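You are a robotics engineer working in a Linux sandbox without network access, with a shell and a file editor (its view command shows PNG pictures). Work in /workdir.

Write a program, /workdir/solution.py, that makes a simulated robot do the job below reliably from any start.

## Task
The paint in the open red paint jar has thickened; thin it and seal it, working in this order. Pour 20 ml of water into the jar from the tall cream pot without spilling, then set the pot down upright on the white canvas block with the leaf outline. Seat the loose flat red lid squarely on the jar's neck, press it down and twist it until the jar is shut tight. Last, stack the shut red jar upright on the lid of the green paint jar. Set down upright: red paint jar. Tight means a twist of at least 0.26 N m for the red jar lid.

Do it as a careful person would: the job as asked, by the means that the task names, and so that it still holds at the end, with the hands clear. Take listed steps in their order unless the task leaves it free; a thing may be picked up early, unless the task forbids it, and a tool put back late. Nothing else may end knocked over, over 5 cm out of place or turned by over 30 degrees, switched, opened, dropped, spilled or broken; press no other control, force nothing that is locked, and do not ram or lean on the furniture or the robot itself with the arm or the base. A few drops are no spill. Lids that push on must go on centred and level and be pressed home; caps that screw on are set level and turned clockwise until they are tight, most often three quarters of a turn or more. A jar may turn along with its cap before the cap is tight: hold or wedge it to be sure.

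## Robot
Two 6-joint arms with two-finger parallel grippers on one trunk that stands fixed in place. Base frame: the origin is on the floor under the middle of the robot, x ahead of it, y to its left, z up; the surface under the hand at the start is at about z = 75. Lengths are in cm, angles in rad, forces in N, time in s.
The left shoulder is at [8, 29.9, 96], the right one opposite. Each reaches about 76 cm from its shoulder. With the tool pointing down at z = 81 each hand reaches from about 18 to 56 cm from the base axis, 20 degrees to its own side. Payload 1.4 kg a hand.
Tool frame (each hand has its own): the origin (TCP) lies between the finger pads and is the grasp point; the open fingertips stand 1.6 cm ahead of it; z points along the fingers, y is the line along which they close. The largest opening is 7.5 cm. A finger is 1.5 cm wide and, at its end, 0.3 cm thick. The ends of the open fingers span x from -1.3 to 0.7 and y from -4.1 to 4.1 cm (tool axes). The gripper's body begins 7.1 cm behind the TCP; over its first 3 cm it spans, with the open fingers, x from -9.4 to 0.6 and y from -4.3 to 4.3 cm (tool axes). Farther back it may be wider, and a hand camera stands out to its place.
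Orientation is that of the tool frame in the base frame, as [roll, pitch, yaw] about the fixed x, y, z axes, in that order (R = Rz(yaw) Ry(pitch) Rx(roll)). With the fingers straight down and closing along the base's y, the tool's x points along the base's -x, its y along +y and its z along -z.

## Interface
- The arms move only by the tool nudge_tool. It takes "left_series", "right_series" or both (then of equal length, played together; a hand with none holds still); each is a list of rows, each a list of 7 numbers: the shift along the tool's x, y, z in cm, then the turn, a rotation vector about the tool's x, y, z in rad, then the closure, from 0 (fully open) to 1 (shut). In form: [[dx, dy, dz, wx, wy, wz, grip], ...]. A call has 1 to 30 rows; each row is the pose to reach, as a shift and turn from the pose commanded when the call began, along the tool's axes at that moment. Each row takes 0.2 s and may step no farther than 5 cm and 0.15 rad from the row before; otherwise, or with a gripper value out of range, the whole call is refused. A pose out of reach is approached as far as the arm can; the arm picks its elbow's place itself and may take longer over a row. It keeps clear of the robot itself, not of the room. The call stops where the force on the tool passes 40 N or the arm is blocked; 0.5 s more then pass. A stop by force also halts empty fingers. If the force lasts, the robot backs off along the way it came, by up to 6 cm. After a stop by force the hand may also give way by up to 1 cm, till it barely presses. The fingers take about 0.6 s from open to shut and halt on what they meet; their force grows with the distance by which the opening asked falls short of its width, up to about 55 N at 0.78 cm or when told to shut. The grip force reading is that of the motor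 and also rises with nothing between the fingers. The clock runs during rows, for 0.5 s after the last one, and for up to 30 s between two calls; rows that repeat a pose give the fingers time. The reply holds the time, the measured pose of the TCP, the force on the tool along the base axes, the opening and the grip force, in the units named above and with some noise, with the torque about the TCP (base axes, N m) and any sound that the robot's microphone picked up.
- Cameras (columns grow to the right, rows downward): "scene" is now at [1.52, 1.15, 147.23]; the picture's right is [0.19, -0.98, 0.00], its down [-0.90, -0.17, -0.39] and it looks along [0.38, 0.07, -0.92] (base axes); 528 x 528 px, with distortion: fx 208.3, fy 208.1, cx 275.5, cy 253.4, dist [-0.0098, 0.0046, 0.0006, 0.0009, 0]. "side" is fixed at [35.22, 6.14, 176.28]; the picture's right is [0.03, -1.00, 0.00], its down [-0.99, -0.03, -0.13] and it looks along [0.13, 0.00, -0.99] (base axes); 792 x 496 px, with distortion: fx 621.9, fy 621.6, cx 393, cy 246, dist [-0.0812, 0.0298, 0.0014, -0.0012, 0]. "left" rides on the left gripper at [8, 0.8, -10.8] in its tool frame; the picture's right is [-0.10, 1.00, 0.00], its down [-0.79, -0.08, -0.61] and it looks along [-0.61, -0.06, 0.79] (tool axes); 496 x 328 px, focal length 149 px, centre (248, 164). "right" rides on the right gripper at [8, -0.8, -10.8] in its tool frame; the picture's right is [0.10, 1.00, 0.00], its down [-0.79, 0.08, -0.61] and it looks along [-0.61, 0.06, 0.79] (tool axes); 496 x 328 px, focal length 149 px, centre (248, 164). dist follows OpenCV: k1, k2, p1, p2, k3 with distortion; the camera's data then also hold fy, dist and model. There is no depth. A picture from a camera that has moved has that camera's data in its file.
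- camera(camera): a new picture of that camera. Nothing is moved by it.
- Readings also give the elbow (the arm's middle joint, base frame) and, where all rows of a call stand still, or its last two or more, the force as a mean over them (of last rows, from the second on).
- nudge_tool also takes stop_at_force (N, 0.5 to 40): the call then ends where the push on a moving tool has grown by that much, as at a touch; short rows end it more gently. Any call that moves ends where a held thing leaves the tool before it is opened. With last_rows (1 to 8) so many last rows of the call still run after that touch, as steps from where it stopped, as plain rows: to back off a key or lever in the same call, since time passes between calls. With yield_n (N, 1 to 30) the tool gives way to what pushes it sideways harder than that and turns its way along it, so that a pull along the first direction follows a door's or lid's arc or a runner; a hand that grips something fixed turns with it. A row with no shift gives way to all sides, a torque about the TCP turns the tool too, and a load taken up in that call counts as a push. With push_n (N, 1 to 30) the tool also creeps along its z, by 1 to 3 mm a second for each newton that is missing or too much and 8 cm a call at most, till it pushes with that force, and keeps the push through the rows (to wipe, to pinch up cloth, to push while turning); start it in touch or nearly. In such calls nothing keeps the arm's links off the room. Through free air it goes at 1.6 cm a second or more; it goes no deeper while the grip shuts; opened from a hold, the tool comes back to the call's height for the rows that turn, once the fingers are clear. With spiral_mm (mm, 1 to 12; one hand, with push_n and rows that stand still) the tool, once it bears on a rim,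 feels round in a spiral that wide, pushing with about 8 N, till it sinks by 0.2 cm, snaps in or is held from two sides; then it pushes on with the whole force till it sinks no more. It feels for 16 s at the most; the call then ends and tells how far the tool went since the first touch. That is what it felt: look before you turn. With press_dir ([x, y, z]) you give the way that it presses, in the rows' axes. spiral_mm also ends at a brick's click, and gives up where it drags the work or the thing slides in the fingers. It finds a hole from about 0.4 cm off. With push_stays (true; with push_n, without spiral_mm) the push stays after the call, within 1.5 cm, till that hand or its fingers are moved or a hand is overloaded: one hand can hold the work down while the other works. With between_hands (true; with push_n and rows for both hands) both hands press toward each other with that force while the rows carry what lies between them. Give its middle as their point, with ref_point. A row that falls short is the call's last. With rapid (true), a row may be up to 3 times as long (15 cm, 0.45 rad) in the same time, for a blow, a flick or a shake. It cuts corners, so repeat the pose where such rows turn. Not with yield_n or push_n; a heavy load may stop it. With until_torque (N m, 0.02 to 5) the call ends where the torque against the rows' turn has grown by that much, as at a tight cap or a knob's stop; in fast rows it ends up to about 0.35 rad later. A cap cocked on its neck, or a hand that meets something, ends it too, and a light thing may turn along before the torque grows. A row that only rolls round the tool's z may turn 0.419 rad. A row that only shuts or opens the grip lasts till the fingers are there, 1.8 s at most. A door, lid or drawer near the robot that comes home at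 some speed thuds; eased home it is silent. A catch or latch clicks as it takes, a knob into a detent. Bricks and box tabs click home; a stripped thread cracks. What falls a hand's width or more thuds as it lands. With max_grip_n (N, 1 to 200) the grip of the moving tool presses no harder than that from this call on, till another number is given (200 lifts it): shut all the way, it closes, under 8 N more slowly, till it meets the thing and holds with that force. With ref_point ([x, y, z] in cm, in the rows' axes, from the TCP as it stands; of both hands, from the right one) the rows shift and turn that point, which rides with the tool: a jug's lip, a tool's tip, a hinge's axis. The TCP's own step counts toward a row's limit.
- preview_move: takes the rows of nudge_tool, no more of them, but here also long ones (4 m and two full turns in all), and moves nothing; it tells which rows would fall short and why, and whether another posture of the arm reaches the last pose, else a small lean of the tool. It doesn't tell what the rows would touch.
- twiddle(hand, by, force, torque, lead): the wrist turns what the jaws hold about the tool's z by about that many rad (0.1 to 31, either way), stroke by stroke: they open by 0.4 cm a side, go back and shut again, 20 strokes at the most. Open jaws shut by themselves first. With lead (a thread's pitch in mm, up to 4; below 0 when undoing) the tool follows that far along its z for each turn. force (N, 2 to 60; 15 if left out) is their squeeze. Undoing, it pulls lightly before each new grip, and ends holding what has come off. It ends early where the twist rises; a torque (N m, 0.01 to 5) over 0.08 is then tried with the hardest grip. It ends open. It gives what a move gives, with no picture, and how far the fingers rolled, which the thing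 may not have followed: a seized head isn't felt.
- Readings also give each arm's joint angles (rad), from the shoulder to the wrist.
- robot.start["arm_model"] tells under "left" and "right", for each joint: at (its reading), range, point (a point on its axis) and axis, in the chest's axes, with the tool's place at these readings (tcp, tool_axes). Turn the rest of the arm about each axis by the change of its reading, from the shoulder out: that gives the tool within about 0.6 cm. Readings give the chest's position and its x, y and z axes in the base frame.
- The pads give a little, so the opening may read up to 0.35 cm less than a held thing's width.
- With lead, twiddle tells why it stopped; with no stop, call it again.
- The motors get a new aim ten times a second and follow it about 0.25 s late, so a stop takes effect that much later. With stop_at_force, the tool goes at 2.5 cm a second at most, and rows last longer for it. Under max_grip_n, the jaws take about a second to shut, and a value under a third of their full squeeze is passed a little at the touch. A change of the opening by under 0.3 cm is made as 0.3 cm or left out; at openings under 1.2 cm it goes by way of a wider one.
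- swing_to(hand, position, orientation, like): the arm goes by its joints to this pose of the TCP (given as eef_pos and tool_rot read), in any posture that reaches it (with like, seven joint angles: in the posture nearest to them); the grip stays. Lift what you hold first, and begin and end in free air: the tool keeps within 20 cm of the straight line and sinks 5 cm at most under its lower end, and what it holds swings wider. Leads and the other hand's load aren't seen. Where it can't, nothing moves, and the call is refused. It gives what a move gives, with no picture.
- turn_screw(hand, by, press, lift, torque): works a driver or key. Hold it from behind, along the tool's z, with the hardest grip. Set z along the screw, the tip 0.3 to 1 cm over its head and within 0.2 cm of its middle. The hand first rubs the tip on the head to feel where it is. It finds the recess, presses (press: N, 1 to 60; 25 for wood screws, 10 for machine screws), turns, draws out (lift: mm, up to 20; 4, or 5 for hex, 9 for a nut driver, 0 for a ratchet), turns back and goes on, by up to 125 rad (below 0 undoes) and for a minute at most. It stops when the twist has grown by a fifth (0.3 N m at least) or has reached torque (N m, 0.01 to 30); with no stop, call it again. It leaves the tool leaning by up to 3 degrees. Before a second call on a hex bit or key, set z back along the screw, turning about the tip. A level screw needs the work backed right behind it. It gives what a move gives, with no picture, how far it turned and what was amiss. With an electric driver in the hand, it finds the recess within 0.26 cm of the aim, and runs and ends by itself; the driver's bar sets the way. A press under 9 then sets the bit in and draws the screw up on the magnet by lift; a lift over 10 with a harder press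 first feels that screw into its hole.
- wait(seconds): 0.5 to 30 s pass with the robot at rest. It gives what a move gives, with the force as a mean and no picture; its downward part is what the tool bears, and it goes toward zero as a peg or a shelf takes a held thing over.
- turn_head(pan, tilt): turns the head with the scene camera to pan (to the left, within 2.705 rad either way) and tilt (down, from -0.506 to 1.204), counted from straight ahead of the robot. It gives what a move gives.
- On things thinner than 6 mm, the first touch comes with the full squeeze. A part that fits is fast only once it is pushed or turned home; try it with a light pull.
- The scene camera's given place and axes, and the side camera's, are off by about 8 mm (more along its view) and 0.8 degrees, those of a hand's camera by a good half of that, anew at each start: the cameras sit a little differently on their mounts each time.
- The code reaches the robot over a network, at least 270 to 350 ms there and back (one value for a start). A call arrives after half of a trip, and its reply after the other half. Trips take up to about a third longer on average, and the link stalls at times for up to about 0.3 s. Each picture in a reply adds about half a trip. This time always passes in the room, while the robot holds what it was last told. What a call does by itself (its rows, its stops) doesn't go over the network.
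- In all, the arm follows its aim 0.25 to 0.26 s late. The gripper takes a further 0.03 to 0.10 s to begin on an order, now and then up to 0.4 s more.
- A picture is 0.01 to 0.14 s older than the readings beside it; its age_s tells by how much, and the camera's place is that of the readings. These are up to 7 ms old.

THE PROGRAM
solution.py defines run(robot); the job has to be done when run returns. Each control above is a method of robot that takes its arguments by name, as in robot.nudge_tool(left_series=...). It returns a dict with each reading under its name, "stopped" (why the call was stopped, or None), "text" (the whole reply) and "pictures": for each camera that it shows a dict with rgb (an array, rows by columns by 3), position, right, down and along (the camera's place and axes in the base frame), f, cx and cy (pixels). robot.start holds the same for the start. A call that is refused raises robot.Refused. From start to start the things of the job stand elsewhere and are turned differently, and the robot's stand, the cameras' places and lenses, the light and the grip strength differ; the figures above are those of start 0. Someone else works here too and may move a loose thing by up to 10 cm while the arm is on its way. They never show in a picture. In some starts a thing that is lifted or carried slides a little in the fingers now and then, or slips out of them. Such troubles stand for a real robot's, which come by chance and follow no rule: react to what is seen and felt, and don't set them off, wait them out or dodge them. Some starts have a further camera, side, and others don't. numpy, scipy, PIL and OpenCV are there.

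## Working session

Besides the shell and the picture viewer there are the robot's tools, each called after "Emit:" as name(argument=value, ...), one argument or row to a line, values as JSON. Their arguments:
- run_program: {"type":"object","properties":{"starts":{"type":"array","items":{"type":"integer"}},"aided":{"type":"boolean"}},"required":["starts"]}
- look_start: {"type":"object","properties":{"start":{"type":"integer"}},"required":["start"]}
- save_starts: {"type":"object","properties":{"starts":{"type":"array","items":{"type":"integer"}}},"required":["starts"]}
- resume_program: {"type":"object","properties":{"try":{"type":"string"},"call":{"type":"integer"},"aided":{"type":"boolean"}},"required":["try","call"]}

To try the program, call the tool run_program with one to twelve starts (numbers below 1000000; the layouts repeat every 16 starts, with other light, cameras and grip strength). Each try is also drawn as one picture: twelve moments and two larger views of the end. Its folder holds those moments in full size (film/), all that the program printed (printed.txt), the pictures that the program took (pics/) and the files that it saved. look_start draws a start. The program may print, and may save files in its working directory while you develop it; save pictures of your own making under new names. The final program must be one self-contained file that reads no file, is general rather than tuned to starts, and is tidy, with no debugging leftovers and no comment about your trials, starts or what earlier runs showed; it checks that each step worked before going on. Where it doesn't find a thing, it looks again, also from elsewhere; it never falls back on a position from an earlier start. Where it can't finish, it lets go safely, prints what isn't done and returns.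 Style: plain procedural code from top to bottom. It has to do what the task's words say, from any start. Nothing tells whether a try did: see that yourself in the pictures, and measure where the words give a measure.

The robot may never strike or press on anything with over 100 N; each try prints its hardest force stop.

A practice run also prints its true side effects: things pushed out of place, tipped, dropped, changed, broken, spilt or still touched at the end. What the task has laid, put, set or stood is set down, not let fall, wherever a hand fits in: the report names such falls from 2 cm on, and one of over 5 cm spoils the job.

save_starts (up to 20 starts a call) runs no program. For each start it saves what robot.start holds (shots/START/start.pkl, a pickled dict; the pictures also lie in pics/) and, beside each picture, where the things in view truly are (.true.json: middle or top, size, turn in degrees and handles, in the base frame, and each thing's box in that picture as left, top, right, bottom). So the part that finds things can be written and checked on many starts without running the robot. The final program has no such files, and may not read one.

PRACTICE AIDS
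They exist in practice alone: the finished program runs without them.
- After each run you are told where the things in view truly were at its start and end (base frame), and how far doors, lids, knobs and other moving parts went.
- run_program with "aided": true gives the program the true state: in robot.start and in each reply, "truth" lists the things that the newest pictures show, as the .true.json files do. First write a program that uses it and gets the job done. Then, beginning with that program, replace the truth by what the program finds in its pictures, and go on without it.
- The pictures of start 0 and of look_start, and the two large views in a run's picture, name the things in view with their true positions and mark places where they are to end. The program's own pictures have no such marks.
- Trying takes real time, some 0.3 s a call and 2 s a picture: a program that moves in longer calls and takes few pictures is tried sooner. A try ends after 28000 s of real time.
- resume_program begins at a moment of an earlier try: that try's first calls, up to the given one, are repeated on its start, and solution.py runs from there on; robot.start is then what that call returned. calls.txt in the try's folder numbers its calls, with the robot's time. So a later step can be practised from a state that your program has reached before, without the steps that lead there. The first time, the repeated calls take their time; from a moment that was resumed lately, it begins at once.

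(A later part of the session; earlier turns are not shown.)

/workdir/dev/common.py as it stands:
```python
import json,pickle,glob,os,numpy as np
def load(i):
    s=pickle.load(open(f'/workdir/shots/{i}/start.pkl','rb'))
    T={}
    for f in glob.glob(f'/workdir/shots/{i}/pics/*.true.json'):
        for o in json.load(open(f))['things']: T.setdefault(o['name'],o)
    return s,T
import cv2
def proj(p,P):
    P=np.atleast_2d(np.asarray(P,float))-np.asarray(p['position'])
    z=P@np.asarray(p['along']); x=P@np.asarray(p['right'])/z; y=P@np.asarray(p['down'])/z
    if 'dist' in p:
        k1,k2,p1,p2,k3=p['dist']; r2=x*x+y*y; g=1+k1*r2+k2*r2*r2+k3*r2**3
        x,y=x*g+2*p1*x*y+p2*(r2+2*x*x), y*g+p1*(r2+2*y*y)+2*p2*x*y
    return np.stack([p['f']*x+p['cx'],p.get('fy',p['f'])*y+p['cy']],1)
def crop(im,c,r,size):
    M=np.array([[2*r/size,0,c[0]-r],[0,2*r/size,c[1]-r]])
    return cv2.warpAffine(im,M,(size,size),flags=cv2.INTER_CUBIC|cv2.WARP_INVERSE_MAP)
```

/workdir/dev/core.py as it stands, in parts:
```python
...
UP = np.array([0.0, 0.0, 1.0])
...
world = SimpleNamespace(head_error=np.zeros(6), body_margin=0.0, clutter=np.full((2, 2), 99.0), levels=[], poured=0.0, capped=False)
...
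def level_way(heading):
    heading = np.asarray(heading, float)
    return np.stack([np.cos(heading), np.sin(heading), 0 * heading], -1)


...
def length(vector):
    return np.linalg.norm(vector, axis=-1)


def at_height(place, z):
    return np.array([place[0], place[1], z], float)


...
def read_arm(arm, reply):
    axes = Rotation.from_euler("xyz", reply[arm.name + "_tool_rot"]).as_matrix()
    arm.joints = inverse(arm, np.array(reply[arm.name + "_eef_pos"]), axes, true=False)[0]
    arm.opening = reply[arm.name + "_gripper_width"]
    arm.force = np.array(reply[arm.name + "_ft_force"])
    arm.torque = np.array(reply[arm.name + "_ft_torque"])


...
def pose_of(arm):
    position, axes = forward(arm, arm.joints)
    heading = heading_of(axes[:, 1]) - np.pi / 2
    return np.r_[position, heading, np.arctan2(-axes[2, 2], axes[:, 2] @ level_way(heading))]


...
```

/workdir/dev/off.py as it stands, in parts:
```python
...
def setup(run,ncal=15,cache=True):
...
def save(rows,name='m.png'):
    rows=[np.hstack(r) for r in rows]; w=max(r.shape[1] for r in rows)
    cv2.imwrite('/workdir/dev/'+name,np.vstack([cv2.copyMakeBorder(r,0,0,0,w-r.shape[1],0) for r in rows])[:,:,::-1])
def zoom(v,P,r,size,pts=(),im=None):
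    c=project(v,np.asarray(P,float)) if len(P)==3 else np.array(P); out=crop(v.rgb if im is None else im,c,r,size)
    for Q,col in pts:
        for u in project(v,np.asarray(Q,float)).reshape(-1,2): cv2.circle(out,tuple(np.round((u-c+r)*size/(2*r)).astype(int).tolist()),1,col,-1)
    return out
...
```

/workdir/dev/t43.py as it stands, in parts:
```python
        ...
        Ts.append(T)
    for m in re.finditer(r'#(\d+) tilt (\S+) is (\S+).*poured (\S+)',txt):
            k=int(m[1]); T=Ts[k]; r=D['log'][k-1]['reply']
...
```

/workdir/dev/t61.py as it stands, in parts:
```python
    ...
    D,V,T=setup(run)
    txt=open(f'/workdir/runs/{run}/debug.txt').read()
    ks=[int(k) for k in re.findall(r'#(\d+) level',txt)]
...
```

Emit:
run_program(
  starts=[300,301,302,303,304,305,306,307,308,309,310,312],
  aided=true,
)

```text
start 300: the program ran to its end; ended at 698 s after 371 calls; force stops 0; side effects: none; picture: runs/057_start300/film.png
truly, at the start (base frame, cm): brush pot middle [31.9, -29.8, 80.0], turned 38.0 degrees; red paint jar middle [46.6, -4.5, 78.0], turned 93.0 degrees; leaf canvas block middle [20.4, -44.3, 75.8], turned -178.0 degrees; green paint jar middle [42.8, -32.2, 78.0], turned -90.0 degrees; green jar lid middle [42.8, -32.2, 80.6], turned -90.0 degrees; red jar lid middle [33.6, -11.7, 75.7], turned 135.0 degrees; yellow jar lid middle [49.0, -40.1, 80.6], turned -81.0 degrees; yellow paint jar middle [49.0, -40.1, 78.0], turned -81.0 degrees; juice cup middle [30.2, -59.9, 79.9], turned 135.0 degrees
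truly, at the end (base frame, cm): brush pot middle [23.0, -45.8, 81.6], turned -111.0 degrees; red paint jar middle [42.8, -32.1, 84.3], turned -45.0 degrees; leaf canvas block middle [20.4, -44.4, 75.8], turned -178.0 degrees; green paint jar middle [42.8, -32.2, 78.0], turned -90.0 degrees; red jar lid middle [42.8, -32.1, 87.0], turned -85.0 degrees; juice cup middle [30.2, -59.9, 79.9], turned 135.0 degrees; green jar lid middle [42.8, -32.2, 80.6], turned -90.0 degrees; green bottle cap middle [30.2, -73.4, 103.3], turned 113.0 degrees; yellow jar lid middle [49.0, -40.1, 80.6], turned -81.0 degrees; water bottle middle [30.2, -73.4, 89.4], turned 113.0 degrees; yellow paint jar middle [49.0, -40.1, 78.0], turned -81.0 degrees
truly, parts that move: bottle side tripod leg turns from 0 (shut) to 72 (open) degrees: -0 at the start, -0 to -0 on the way, -0 at the end; camera swivel turns from -90 (shut) to 90 (open) degrees: -0 at the start, -0 to -0 on the way, -0 at the end; camera head turns from -30 (shut) to 30 (open) degrees: -0 at the start, -0 to -0 on the way, -0 at the end
#128 poured 21 ml
#351 the lid is tight: 0.77 N m read
#371 done

start 301: the program ran to its end; ended at 353 s after 166 calls; force stops 0; side effects: none; picture: runs/057_start301/film.png
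truly, at the start (base frame, cm): brush pot middle [40.4, -11.2, 80.0], turned -41.0 degrees; red paint jar middle [37.1, 8.5, 78.0], turned -173.0 degrees; leaf canvas block middle [34.2, -31.2, 75.8], turned 76.0 degrees; green paint jar middle [58.0, -9.3, 78.0], turned -45.0 degrees; red jar lid middle [37.0, -1.3, 75.7], turned 180.0 degrees; green jar lid middle [58.0, -9.3, 80.6], turned -45.0 degrees
truly, at the end (base frame, cm): brush pot middle [33.9, -31.3, 81.6], turned -61.0 degrees; red paint jar middle [37.1, 8.4, 78.0], turned -174.0 degrees; leaf canvas block middle [34.2, -31.2, 75.8], turned 76.0 degrees; green paint jar middle [58.0, -9.3, 78.0], turned -45.0 degrees
#133 poured 17 ml
#134 the level shows 17 ml instead of 20 ml
#151 the pot isn't where it was
#154 no hand can bring the pot to [ 33.  -32.3  76.6]
#156 no hand can bring the pot to [ 33.  -32.3  76.6]
#158 no hand can bring the pot to [ 33.  -32.3  76.6]
#160 no hand can bring the pot to [ 33.  -32.3  76.6]
#162 no hand can bring the pot to [ 33.  -32.3  76.6]
#164 no hand can bring the pot to [ 33.  -32.3  76.6]
#166 no hand can bring the pot to [ 33.  -32.3  76.6]
#166 not done: standing the pot on the leaf canvas; shutting the red jar tight; stacking the red jar on the green jar

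start 302: the program ran to its end; ended at 743 s after 389 calls; force stops 0; side effects: none; picture: runs/057_start302/film.png
truly, at the start (base frame, cm): brush pot middle [32.0, 7.7, 80.0], turned 104.0 degrees; red paint jar middle [43.8, 24.2, 78.0], turned -60.0 degrees; leaf canvas block middle [41.8, -18.3, 75.8], turned -36.0 degrees; green paint jar middle [53.0, 11.0, 78.0], turned -45.0 degrees; red jar lid middle [32.0, 19.0, 75.7], turned -180.0 degrees; juice cup middle [63.6, -21.0, 79.9], turned 180.0 degrees; green jar lid middle [53.0, 11.0, 80.6], turned -45.0 degrees; water bottle middle [73.2, -30.6, 89.4], turned 158.0 degrees; green bottle cap middle [73.2, -30.6, 103.3], turned 158.0 degrees; bottle side tripod leg middle [72.2, -48.8, 76.3], turned to -0.0 degrees (shut 0.0, open 72.0); yellow jar lid middle [63.0, 9.8, 80.6], turned -36.0 degrees; camera swivel middle [75.1, -52.0, 92.4], turned to -0.0 degrees (shut -90.0, open 90.0); stick camera middle [75.1, -52.1, 83.7], turned 158.0 degrees; camera head middle [75.1, -52.0, 94.7], turned to -0.0 degrees (shut -30.0, open 30.0); yellow paint jar middle [63.0, 9.8, 78.0], turned -36.0 degrees; pink rinse cup middle [81.9, -41.0, 80.0], turned -180.0 degrees
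truly, at the end (base frame, cm): brush pot middle [41.1, -18.6, 81.6], turned 84.0 degrees; red paint jar middle [53.2, 11.1, 84.3], turned -68.0 degrees; leaf canvas block middle [41.8, -18.3, 75.8], turned -36.0 degrees; green paint jar middle [53.0, 11.0, 78.0], turned -45.0 degrees; sponge middle [53.0, 57.0, 76.6]
truly, parts that move: bottle side tripod leg turns from 0 (shut) to 72 (open) degrees: -0 at the start, -0 to -0 on the way, -0 at the end; camera swivel turns from -90 (shut) to 90 (open) degrees: -0 at the start, -0 to -0 on the way, -0 at the end; camera head turns from -30 (shut) to 30 (open) degrees: -0 at the start, -0 to -0 on the way, -0 at the end; back tripod leg turns from 0 (shut) to 72 (open) degrees: -0 at the start, -0 to -0 on the way, -0 at the end
#187 poured 23 ml
#188 the level shows 23 ml instead of 20 ml
#350 the lid is tight: 0.70 N m read
#389 done

start 303: the program ran to its end; ended at 788 s after 414 calls; force stops 0; side effects: none; picture: runs/057_start303/film.png
truly, at the start (base frame, cm): brush pot middle [40.3, -5.9, 80.0], turned 102.0 degrees; red paint jar middle [48.9, 38.1, 78.0], turned -134.0 degrees; leaf canvas block middle [46.4, -21.8, 75.8], turned 88.0 degrees; green paint jar middle [58.0, 11.4, 78.0], turned -45.0 degrees; red jar lid middle [37.0, 19.4, 75.7], turned -180.0 degrees; juice cup middle [68.6, -16.0, 79.9], turned 180.0 degrees; water bottle middle [78.2, -25.6, 89.4], turned 158.0 degrees; green jar lid middle [58.0, 11.4, 80.6], turned -45.0 degrees; green bottle cap middle [78.2, -25.6, 103.3], turned 158.0 degrees; bottle side tripod leg middle [77.2, -43.8, 76.3], turned to -0.0 degrees (shut 0.0, open 72.0); camera swivel middle [80.1, -47.0, 92.4], turned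 to -0.0 degrees (shut -90.0, open 90.0); stick camera middle [80.1, -47.1, 83.7], turned 158.0 degrees; camera head middle [80.1, -47.0, 94.7], turned to -0.0 degrees (shut -30.0, open 30.0); framed basket painting middle [65.7, -64.2, 101.9], turned 144.0 degrees
truly, at the end (base frame, cm): brush pot middle [46.5, -22.0, 81.6], turned 55.0 degrees; red paint jar middle [58.0, 11.5, 84.3], turned -157.0 degrees; leaf canvas block middle [46.4, -21.8, 75.8], turned 88.0 degrees; green paint jar middle [58.0, 11.4, 78.0], turned -45.0 degrees
truly, parts that move: bottle side tripod leg turns from 0 (shut) to 72 (open) degrees: -0 at the start, -0 to -0 on the way, -0 at the end; camera swivel turns from -90 (shut) to 90 (open) degrees: -0 at the start, -0 to -0 on the way, -0 at the end; camera head turns from -30 (shut) to 30 (open) degrees: -0 at the start, -0 to -0 on the way, -0 at the end; ink pad lid turns from 0 (shut) to 175 (open) degrees: 175 at the start, 175 to 175 on the way, 175 at the end
#155 poured 21 ml
#361 the lid is tight: 0.75 N m read
#384   [384] STOPPED stopped in row 8 (left hand): the held thing left the tool; the commanded pose is now the measured one
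#384   [384] stopped in row 8 (left hand) : the held thing left the tool; the commanded pose is now the measured one
#384 the red jar slipped from the left hand
#414 done

start 304: the program ran to its end; ended at 654 s after 327 calls; force stops 0; side effects: none; picture: runs/057_start304/film.png
truly, at the start (base frame, cm): brush pot middle [50.1, 9.2, 80.0], turned -2.0 degrees; red paint jar middle [53.0, 31.9, 78.0], turned -171.0 degrees; leaf canvas block middle [42.8, -15.1, 75.8], turned 84.0 degrees; green paint jar middle [63.0, 11.8, 78.0], turned -45.0 degrees; red jar lid middle [42.0, 19.8, 75.7], turned -180.0 degrees; juice cup middle [73.6, -16.0, 79.9], turned 180.0 degrees; green jar lid middle [63.0, 11.8, 80.6], turned -45.0 degrees; water bottle middle [83.2, -25.6, 89.4], turned 158.0 degrees
truly, at the end (base frame, cm): brush pot middle [42.7, -15.1, 81.6], turned -31.0 degrees; red paint jar middle [63.4, 11.8, 84.3], turned -149.0 degrees; leaf canvas block middle [42.8, -15.1, 75.8], turned 84.0 degrees; green paint jar middle [63.0, 11.8, 78.0], turned -45.0 degrees
#166 poured 21 ml
#289 the lid is tight: 0.71 N m read
#327 done

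start 305: the program ran to its end; ended at 2825 s after 1650 calls; force stops 0; side effects: none; picture: runs/057_start305/film.png
truly, at the start (base frame, cm): brush pot middle [30.3, -20.0, 80.0], turned -130.0 degrees; red paint jar middle [41.3, -1.4, 78.0], turned 88.0 degrees; leaf canvas block middle [18.9, -45.2, 75.8], turned -121.0 degrees; green paint jar middle [37.4, -27.5, 78.0], turned -90.0 degrees; green jar lid middle [37.4, -27.5, 80.6], turned -90.0 degrees; yellow jar lid middle [43.6, -35.4, 80.6], turned -81.0 degrees; yellow paint jar middle [43.6, -35.4, 78.0], turned -81.0 degrees; red jar lid middle [28.2, -7.0, 75.7], turned 135.0 degrees; juice cup middle [37.2, -59.9, 79.9], turned 135.0 degrees
truly, at the end (base frame, cm): brush pot middle [18.7, -48.0, 81.6], turned 25.0 degrees; red paint jar middle [37.3, -27.7, 84.3], turned -174.0 degrees; leaf canvas block middle [18.9, -45.2, 75.8], turned -122.0 degrees; green paint jar middle [37.4, -27.5, 78.0], turned -90.0 degrees; red jar lid middle [37.3, -27.7, 87.0], turned -102.0 degrees; green jar lid middle [37.4, -27.5, 80.6], turned -90.0 degrees; juice cup middle [37.2, -59.9, 79.9], turned 135.0 degrees; yellow jar lid middle [43.6, -35.4, 80.6], turned -81.0 degrees; yellow paint jar middle [43.6, -35.4, 78.0], turned -81.0 degrees; green bottle cap middle [37.2, -73.4, 103.3], turned 113.0 degrees; water bottle middle [37.2, -73.4, 89.4], turned 113.0 degrees
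truly, parts that move: bottle side tripod leg turns from 0 (shut) to 72 (open) degrees: -0 at the start, -0 to -0 on the way, -0 at the end; camera swivel turns from -90 (shut) to 90 (open) degrees: -0 at the start, -0 to -0 on the way, -0 at the end; camera head turns from -30 (shut) to 30 (open) degrees: -0 at the start, -0 to -0 on the way, -0 at the end; front tripod leg turns from 0 (shut) to 72 (open) degrees: -0 at the start, -0 to -0 on the way, -0 at the end
#64 the pot isn't where it was
#99 the pot has slid by 3.8 cm between the fingers
#100   [100] left hand out of reach, approached as far as the arm can : row 8 (row 8: the arm would meet the robot's body; short by 0.5 cm and 0.0 rad)
#100 the left arm fell short
#102   [102] STOPPED stopped in row 16 (right hand): the held thing left the tool; the commanded pose is now the measured one
#102   [102] stopped in row 16 (right hand) : the held thing left the tool; the commanded pose is now the measured one
#102 the pot slipped from the right hand
#122 the pot isn't where it was
#228 poured 20 ml
#254 the pot has slid by 0.6 cm between the fingers
#605 the lid doesn't go down over the neck
#915 the lid doesn't go down over the neck
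#1230 the lid doesn't go down over the neck
#1635 the lid is tight: 0.91 N m read
#1650 done

start 306: the program ran to its end; ended at 677 s after 351 calls; force stops 0; side effects: none; picture: runs/057_start306/film.png
truly, at the start (base frame, cm): brush pot middle [43.5, -4.1, 80.0], turned 79.0 degrees; red paint jar middle [46.0, 14.7, 78.0], turned -15.0 degrees; leaf canvas block middle [39.4, -16.4, 75.8], turned -179.0 degrees; green paint jar middle [61.8, -3.0, 78.0], turned -45.0 degrees; red jar lid middle [40.8, 5.0, 75.7], turned -180.0 degrees; framed basket painting middle [60.7, -74.2, 101.9], turned 144.0 degrees; green jar lid middle [61.8, -3.0, 80.6], turned -45.0 degrees
truly, at the end (base frame, cm): brush pot middle [38.6, -16.9, 81.6], turned 128.0 degrees; red paint jar middle [61.5, -3.3, 84.3], turned 179.0 degrees; leaf canvas block middle [39.4, -16.4, 75.8], turned -179.0 degrees; green paint jar middle [61.8, -3.0, 78.0], turned -45.0 degrees; sponge middle [53.0, 52.0, 76.6]
#163 poured 21 ml
#312 the lid is tight: 0.93 N m read
#351 done

start 307: the program ran to its end; ended at 636 s after 311 calls; force stops 0; side effects: none; picture: runs/057_start307/film.png
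truly, at the start (base frame, cm): brush pot middle [40.4, 2.7, 80.0], turned -126.0 degrees; red paint jar middle [38.9, 24.0, 78.0], turned 12.0 degrees; leaf canvas block middle [40.0, -16.9, 75.8], turned -168.0 degrees; green paint jar middle [59.6, 7.0, 78.0], turned -45.0 degrees; red jar lid middle [38.6, 15.0, 75.7], turned 180.0 degrees; green jar lid middle [59.6, 7.0, 80.6], turned -45.0 degrees; juice cup middle [63.6, -16.0, 79.9], turned 180.0 degrees
truly, at the end (base frame, cm): brush pot middle [39.9, -17.2, 81.6], turned -114.0 degrees; red paint jar middle [59.8, 6.6, 84.3], turned -164.0 degrees; leaf canvas block middle [40.0, -16.9, 75.8], turned -168.0 degrees; green paint jar middle [59.6, 7.0, 78.0], turned -45.0 degrees; sponge middle [53.0, 62.0, 76.6]; framed basket painting middle [60.6, -64.3, 101.9], turned 144.0 degrees
truly, parts that move: bottle side tripod leg turns from 0 (shut) to 72 (open) degrees: -0 at the start, -0 to -0 on the way, -0 at the end; camera swivel turns from -90 (shut) to 90 (open) degrees: -0 at the start, -0 to -0 on the way, -0 at the end; camera head turns from -30 (shut) to 30 (open) degrees: -0 at the start, -0 to -0 on the way, -0 at the end
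#154 poured 24 ml
#155 the level shows 24 ml instead of 20 ml
#277 the lid is tight: 0.70 N m read
#311 done

start 308: the program ran to its end; ended at 679 s after 347 calls; force stops 0; side effects: none; picture: runs/057_start308/film.png
truly, at the start (base frame, cm): brush pot middle [50.0, -11.3, 80.0], turned 180.0 degrees; red paint jar middle [50.8, -2.9, 78.0], turned -106.0 degrees; leaf canvas block middle [52.6, -31.5, 75.8], turned 122.0 degrees; green paint jar middle [63.0, -5.3, 78.0], turned -45.0 degrees; red jar lid middle [42.0, 2.7, 75.7], turned 180.0 degrees; green jar lid middle [63.0, -5.3, 80.6], turned -45.0 degrees
truly, at the end (base frame, cm): brush pot middle [52.6, -31.7, 81.6], turned 159.0 degrees; red paint jar middle [63.5, -5.4, 84.3], turned -133.0 degrees; leaf canvas block middle [52.6, -31.5, 75.8], turned 122.0 degrees; green paint jar middle [63.0, -5.3, 78.0], turned -45.0 degrees
truly, parts that move: bottle side tripod leg turns from 0 (shut) to 72 (open) degrees: -0 at the start, -0 to -0 on the way, -0 at the end; camera swivel turns from -90 (shut) to 90 (open) degrees: -0 at the start, -0 to -0 on the way, -0 at the end; camera head turns from -30 (shut) to 30 (open) degrees: -0 at the start, -0 to -0 on the way, -0 at the end; back tripod leg turns from 0 (shut) to 72 (open) degrees: -0 at the start, -0 to -0 on the way, -0 at the end
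#188 poured 20 ml
#313 the lid is tight: 0.70 N m read
#347 done

start 309: the program ran to its end; ended at 881 s after 433 calls; force stops 0; side effects: none; picture: runs/057_start309/film.png
truly, at the start (base frame, cm): brush pot middle [43.2, -9.7, 80.0], turned 160.0 degrees; red paint jar middle [46.5, 13.8, 78.0], turned -79.0 degrees; leaf canvas block middle [49.4, -25.4, 75.8], turned -2.0 degrees; green paint jar middle [67.8, -3.0, 78.0], turned -45.0 degrees; red jar lid middle [46.8, 5.0, 75.7], turned 180.0 degrees
truly, at the end (base frame, cm): brush pot middle [49.4, -25.5, 81.6], turned 145.0 degrees; red paint jar middle [67.6, -3.4, 84.3], turned -135.0 degrees; leaf canvas block middle [49.4, -25.4, 75.8], turned -2.0 degrees; green paint jar middle [67.8, -3.0, 78.0], turned -45.0 degrees; sponge middle [58.0, 52.0, 76.6]
truly, parts that move: ink pad lid turns from 0 (shut) to 175 (open) degrees: 175 at the start, 175 to 175 on the way, 175 at the end; bottle side tripod leg turns from 0 (shut) to 72 (open) degrees: -0 at the start, -0 to -0 on the way, -0 at the end; camera swivel turns from -90 (shut) to 90 (open) degrees: -0 at the start, -0 to -0 on the way, -0 at the end; camera head turns from -30 (shut) to 30 (open) degrees: -0 at the start, -0 to -0 on the way, -0 at the end
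#82 the pot has slid by 0.6 cm between the fingers
#132 the red jar isn't where it was
#251 poured 20 ml
#390 the lid is tight: 0.90 N m read
#433 done

start 310: the program ran to its end; ended at 651 s after 339 calls; force stops 0; side effects: none; picture: runs/057_start310/film.png
truly, at the start (base frame, cm): brush pot middle [41.8, 7.5, 80.0], turned -167.0 degrees; red paint jar middle [49.6, 34.4, 78.0], turned 130.0 degrees; leaf canvas block middle [46.1, -13.1, 75.8], turned 37.0 degrees; green paint jar middle [58.0, 12.2, 78.0], turned -45.0 degrees; red jar lid middle [37.0, 20.2, 75.7], turned -180.0 degrees; juice cup middle [68.6, -21.0, 79.9], turned 180.0 degrees; water bottle middle [78.2, -30.6, 89.4], turned 158.0 degrees; green bottle cap middle [78.2, -30.6, 103.3], turned 158.0 degrees; green jar lid middle [58.0, 12.2, 80.6], turned -45.0 degrees; sponge middle [58.0, 57.0, 76.6]; bottle side tripod leg middle [77.2, -48.8, 76.3], turned to -0.0 degrees (shut 0.0, open 72.0)
truly, at the end (base frame, cm): brush pot middle [46.2, -13.0, 81.6], turned 173.0 degrees; red paint jar middle [58.0, 12.1, 84.3], turned -82.0 degrees; leaf canvas block middle [46.1, -13.1, 75.8], turned 37.0 degrees; green paint jar middle [58.0, 12.2, 78.0], turned -45.0 degrees; sponge middle [58.0, 57.0, 76.6]
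truly, parts that move: bottle side tripod leg turns from 0 (shut) to 72 (open) degrees: -0 at the start, -0 to -0 on the way, -0 at the end; ink pad lid turns from 0 (shut) to 175 (open) degrees: 175 at the start, 175 to 175 on the way, 175 at the end
#130 poured 21 ml
#304 the lid is tight: 0.87 N m read
#339 done

start 312: the program ran to its end; ended at 549 s after 277 calls; force stops 0; side effects: none; picture: runs/057_start312/film.png
truly, at the start (base frame, cm): brush pot middle [31.6, -4.1, 80.0], turned -95.0 degrees; red paint jar middle [41.2, 10.4, 78.0], turned 177.0 degrees; leaf canvas block middle [41.0, -23.9, 75.8], turned -162.0 degrees; green paint jar middle [54.2, 7.0, 78.0], turned -45.0 degrees; red jar lid middle [33.2, 15.0, 75.7], turned -180.0 degrees; green jar lid middle [54.2, 7.0, 80.6], turned -45.0 degrees; yellow jar lid middle [64.2, 5.8, 80.6], turned -36.0 degrees; yellow paint jar middle [64.2, 5.8, 78.0], turned -36.0 degrees
truly, at the end (base frame, cm): brush pot middle [41.1, -24.1, 81.6], turned -88.0 degrees; red paint jar middle [54.2, 7.0, 84.3], turned 38.0 degrees; leaf canvas block middle [41.0, -23.9, 75.8], turned -162.0 degrees; green paint jar middle [54.2, 7.0, 78.0], turned -45.0 degrees
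#119 poured 20 ml
#241 the lid is tight: 0.62 N m read
#277 done
```

```bash
cd /workdir/dev; cat > t69.py <<'EOF'
# pour summary: true gap, doses
from off import *
import sys,re,glob
for f in sorted(sum([glob.glob(f'../runs/{a}*/debug.txt') for a in sys.argv[1:]],[])):
    run=f.split('/')[2]; D,V,T=setup(run); txt=open(f).read()
    T={o['name']:o for o in D['start'].get('truth',[])}; Ts=[]
    for e in D['log']:
        if not isinstance(e['reply'],tuple): T=dict(T); T.update({o['name']:o for o in e['reply'].get('truth',[])})
        Ts.append(T)
    o=[];G=[];J=[]
    for m in re.finditer(r'#(\d+) tilt (\S+) is (\S+).*poured (\S+)',txt):
        k=int(m[1]); T=Ts[k]; r=D['log'][k-1]['reply']
        for a in world.arms: read_arm(a,r)
        if float(m[4])>1: o.append(f'{m[2][2:]}/{float(m[3])-float(m[2]):+.3f}:{m[4]}'.replace('0.0','',1))
        if not T: continue
        a=max(world.arms,key=lambda a:a.opening); h=pose_of(a)[3]
        P=T['brush pot']; t=np.radians(P['tilt']); w=level_way(h); n=level_way(h+np.pi/2)
        lip=np.array(P['centre'])+5*(np.cos(t)*UP+np.sin(t)*w)+3.55*(np.cos(t)*w-np.sin(t)*UP)-at_height(T['red paint jar']['centre'],81)
        G.append((lip@w,lip@n,lip[2]-(lip@w+2.1)/np.tan(t),t-float(m[3]))); J.append(T['red paint jar']['centre'])
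    print(run[9:],' '.join(re.findall(r'gap (\S+)',txt)),'| true ahead,aside,gap,pivot',np.mean(G[-5:],0) if G else '','jar %.1f'%length(np.subtract(J[0],J[-1])) if J else '')
    print('    ',*o,'end',re.findall(r'level \S+ poured (\S+)',txt)[-1:])
EOF
python3 t69.py 057 | grep -v calib
```

```text
300 -0.06 -0.02 -0.09 -0.07 -0.11 -0.13 | true ahead,aside,gap,pivot [-0.7   0.   -0.03  0.01] jar 0.1
     260/-02:1.2 280/+01:8.7 300/-05:14.0 310/-01:13.7 320/+03:16.4 325/+03:16.7 330/+01:18.6 335/+00:18.6 340/-01:18.9 end ['20.5']
301 0.39 0.13 -0.17 -0.34 -0.32 -0.30 | true ahead,aside,gap,pivot [ 0.24 -0.07 -0.01 -0.02] jar 0.1
     340/+04:2.1 360/+00:7.1 380/+05:11.3 395/+02:9.6 415/+05:18.9 end ['17.2']
302 0.27 -0.09 -0.21 -0.22 -0.19 -0.22 | true ahead,aside,gap,pivot [ 0.22 -0.05 -0.02 -0.01] jar 0.0
     340/+02:5.3 360/-05:6.6 380/+02:12.1 395/+01:15.9 400/-04:16.1 405/+01:17.9 410/-04:17.9 415/+05:21.1 end ['23.3']
303 0.32 0.11 0.07 0.02 0.01 -0.04 | true ahead,aside,gap,pivot [ 0.25 -0.   -0.03 -0.04] jar 0.1
     320/-03:6.6 340/-04:9.3 360/+02:14.0 370/-01:14.7 380/-01:23.3 end ['20.9']
304 0.34 0.14 -0.06 -0.17 -0.19 -0.18 | true ahead,aside,gap,pivot [ 0.04 -0.47  0.07  0.  ] jar 0.1
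     340/-02:2.7 360/-05:8.9 380/-02:11.9 395/-02:15.8 400/-07:16.0 405/+00:17.1 410/-01:18.0 415/-07:18.1 420/-04:19.2 end ['20.7']
305 0.05 -0.28 -0.32 -0.34 -0.31 -0.28 | true ahead,aside,gap,pivot [ 0.69  0.03 -0.   -0.01] jar 0.1
     340/-02:3.5 360/-01:11.0 375/-02:15.3 380/-06:15.9 385/-06:16.0 390/-02:17.8 395/-05:17.1 400/-01:18.0 405/-04:18.7 410/+00:19.6 end ['20.4']
306 0.19 -0.05 -0.05 -0.06 -0.04 -0.06 | true ahead,aside,gap,pivot [ 0.12 -0.28  0.01 -0.  ] jar 0.1
     300/-02:3.4 320/-04:8.6 340/-01:12.2 355/-03:15.2 360/+04:17.7 365/+03:18.7 370/-01:18.5 375/+03:21.0 end ['21.2']
307 0.26 -0.00 -0.07 -0.06 -0.07 -0.09 | true ahead,aside,gap,pivot [ 0.36 -0.24 -0.05 -0.01] jar 0.0
     320/-02:5.6 340/-05:11.6 355/-03:10.1 370/-07:13.0 380/-05:15.0 385/-01:17.7 390/-06:17.8 395/-01:26.8 end ['24.1']
308 0.46 0.21 0.07 0.11 0.07 0.07 | true ahead,aside,gap,pivot [-0.05 -0.28  0.02 -0.02] jar 0.1
     300/-02:4.9 320/-07:7.6 340/-03:13.0 350/+00:15.0 355/-04:15.4 360/-07:16.1 365/-02:17.5 370/-05:17.6 375/-01:20.1 end ['20.1']
309 0.38 0.17 0.19 0.19 0.19 0.18 | true ahead,aside,gap,pivot [-0.12 -0.16  0.02 -0.  ] jar 0.0
     280/-06:1.6 300/-05:11.1 315/-05:9.4 335/-04:16.7 340/-09:14.1 350/-07:21.7 end ['19.8']
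310 0.16 -0.16 -0.26 -0.29 -0.28 -0.26 | true ahead,aside,gap,pivot [-0.28  0.04  0.03 -0.02] jar 0.1
     340/+01:4.2 360/-05:7.1 380/+02:13.0 390/+06:17.8 395/+01:19.9 end ['21.0']
312 0.24 -0.18 -0.23 -0.25 -0.26 -0.26 | true ahead,aside,gap,pivot [-0.09 -0.19 -0.03 -0.01] jar 0.0
     200/-06:2.2 220/-05:1.3 300/-04:3.7 320/+00:7.6 340/-06:10.9 355/+01:19.0 end ['19.5']
```

```bash
cd /workdir/dev; cat > t70.py <<'EOF'
# close-ups of the level in the last n pictures
from off import *
import sys,re
rows=[]
for run in sys.argv[2:]:
    D,V,T=setup(run)
    txt=open(f'/workdir/runs/{run}/debug.txt').read()
    ks={int(k):p for k,p in re.findall(r'#(\d+) level \S+ poured (\S+)',txt)}
    vs=[v for v in V if v.call in ks]; vs=vs[:1]+vs[-int(sys.argv[1]):]
    ims=[zoom(v,at_height(v.truth['red paint jar']['centre'],77.5),36,260)[::-1,::-1][50:220].copy() for v in vs]
    for im,v in zip(ims,vs): cv2.putText(im,f'{run[9:]} {ks[v.call]}',(2,165),0,.6,(0,0,255),2)
    rows.append(ims)
save(rows)
EOF
python3 t70.py 5 057_start301 057_start302 057_start303 057_start307 057_start309 057_start300
```

```text
(no output)
```

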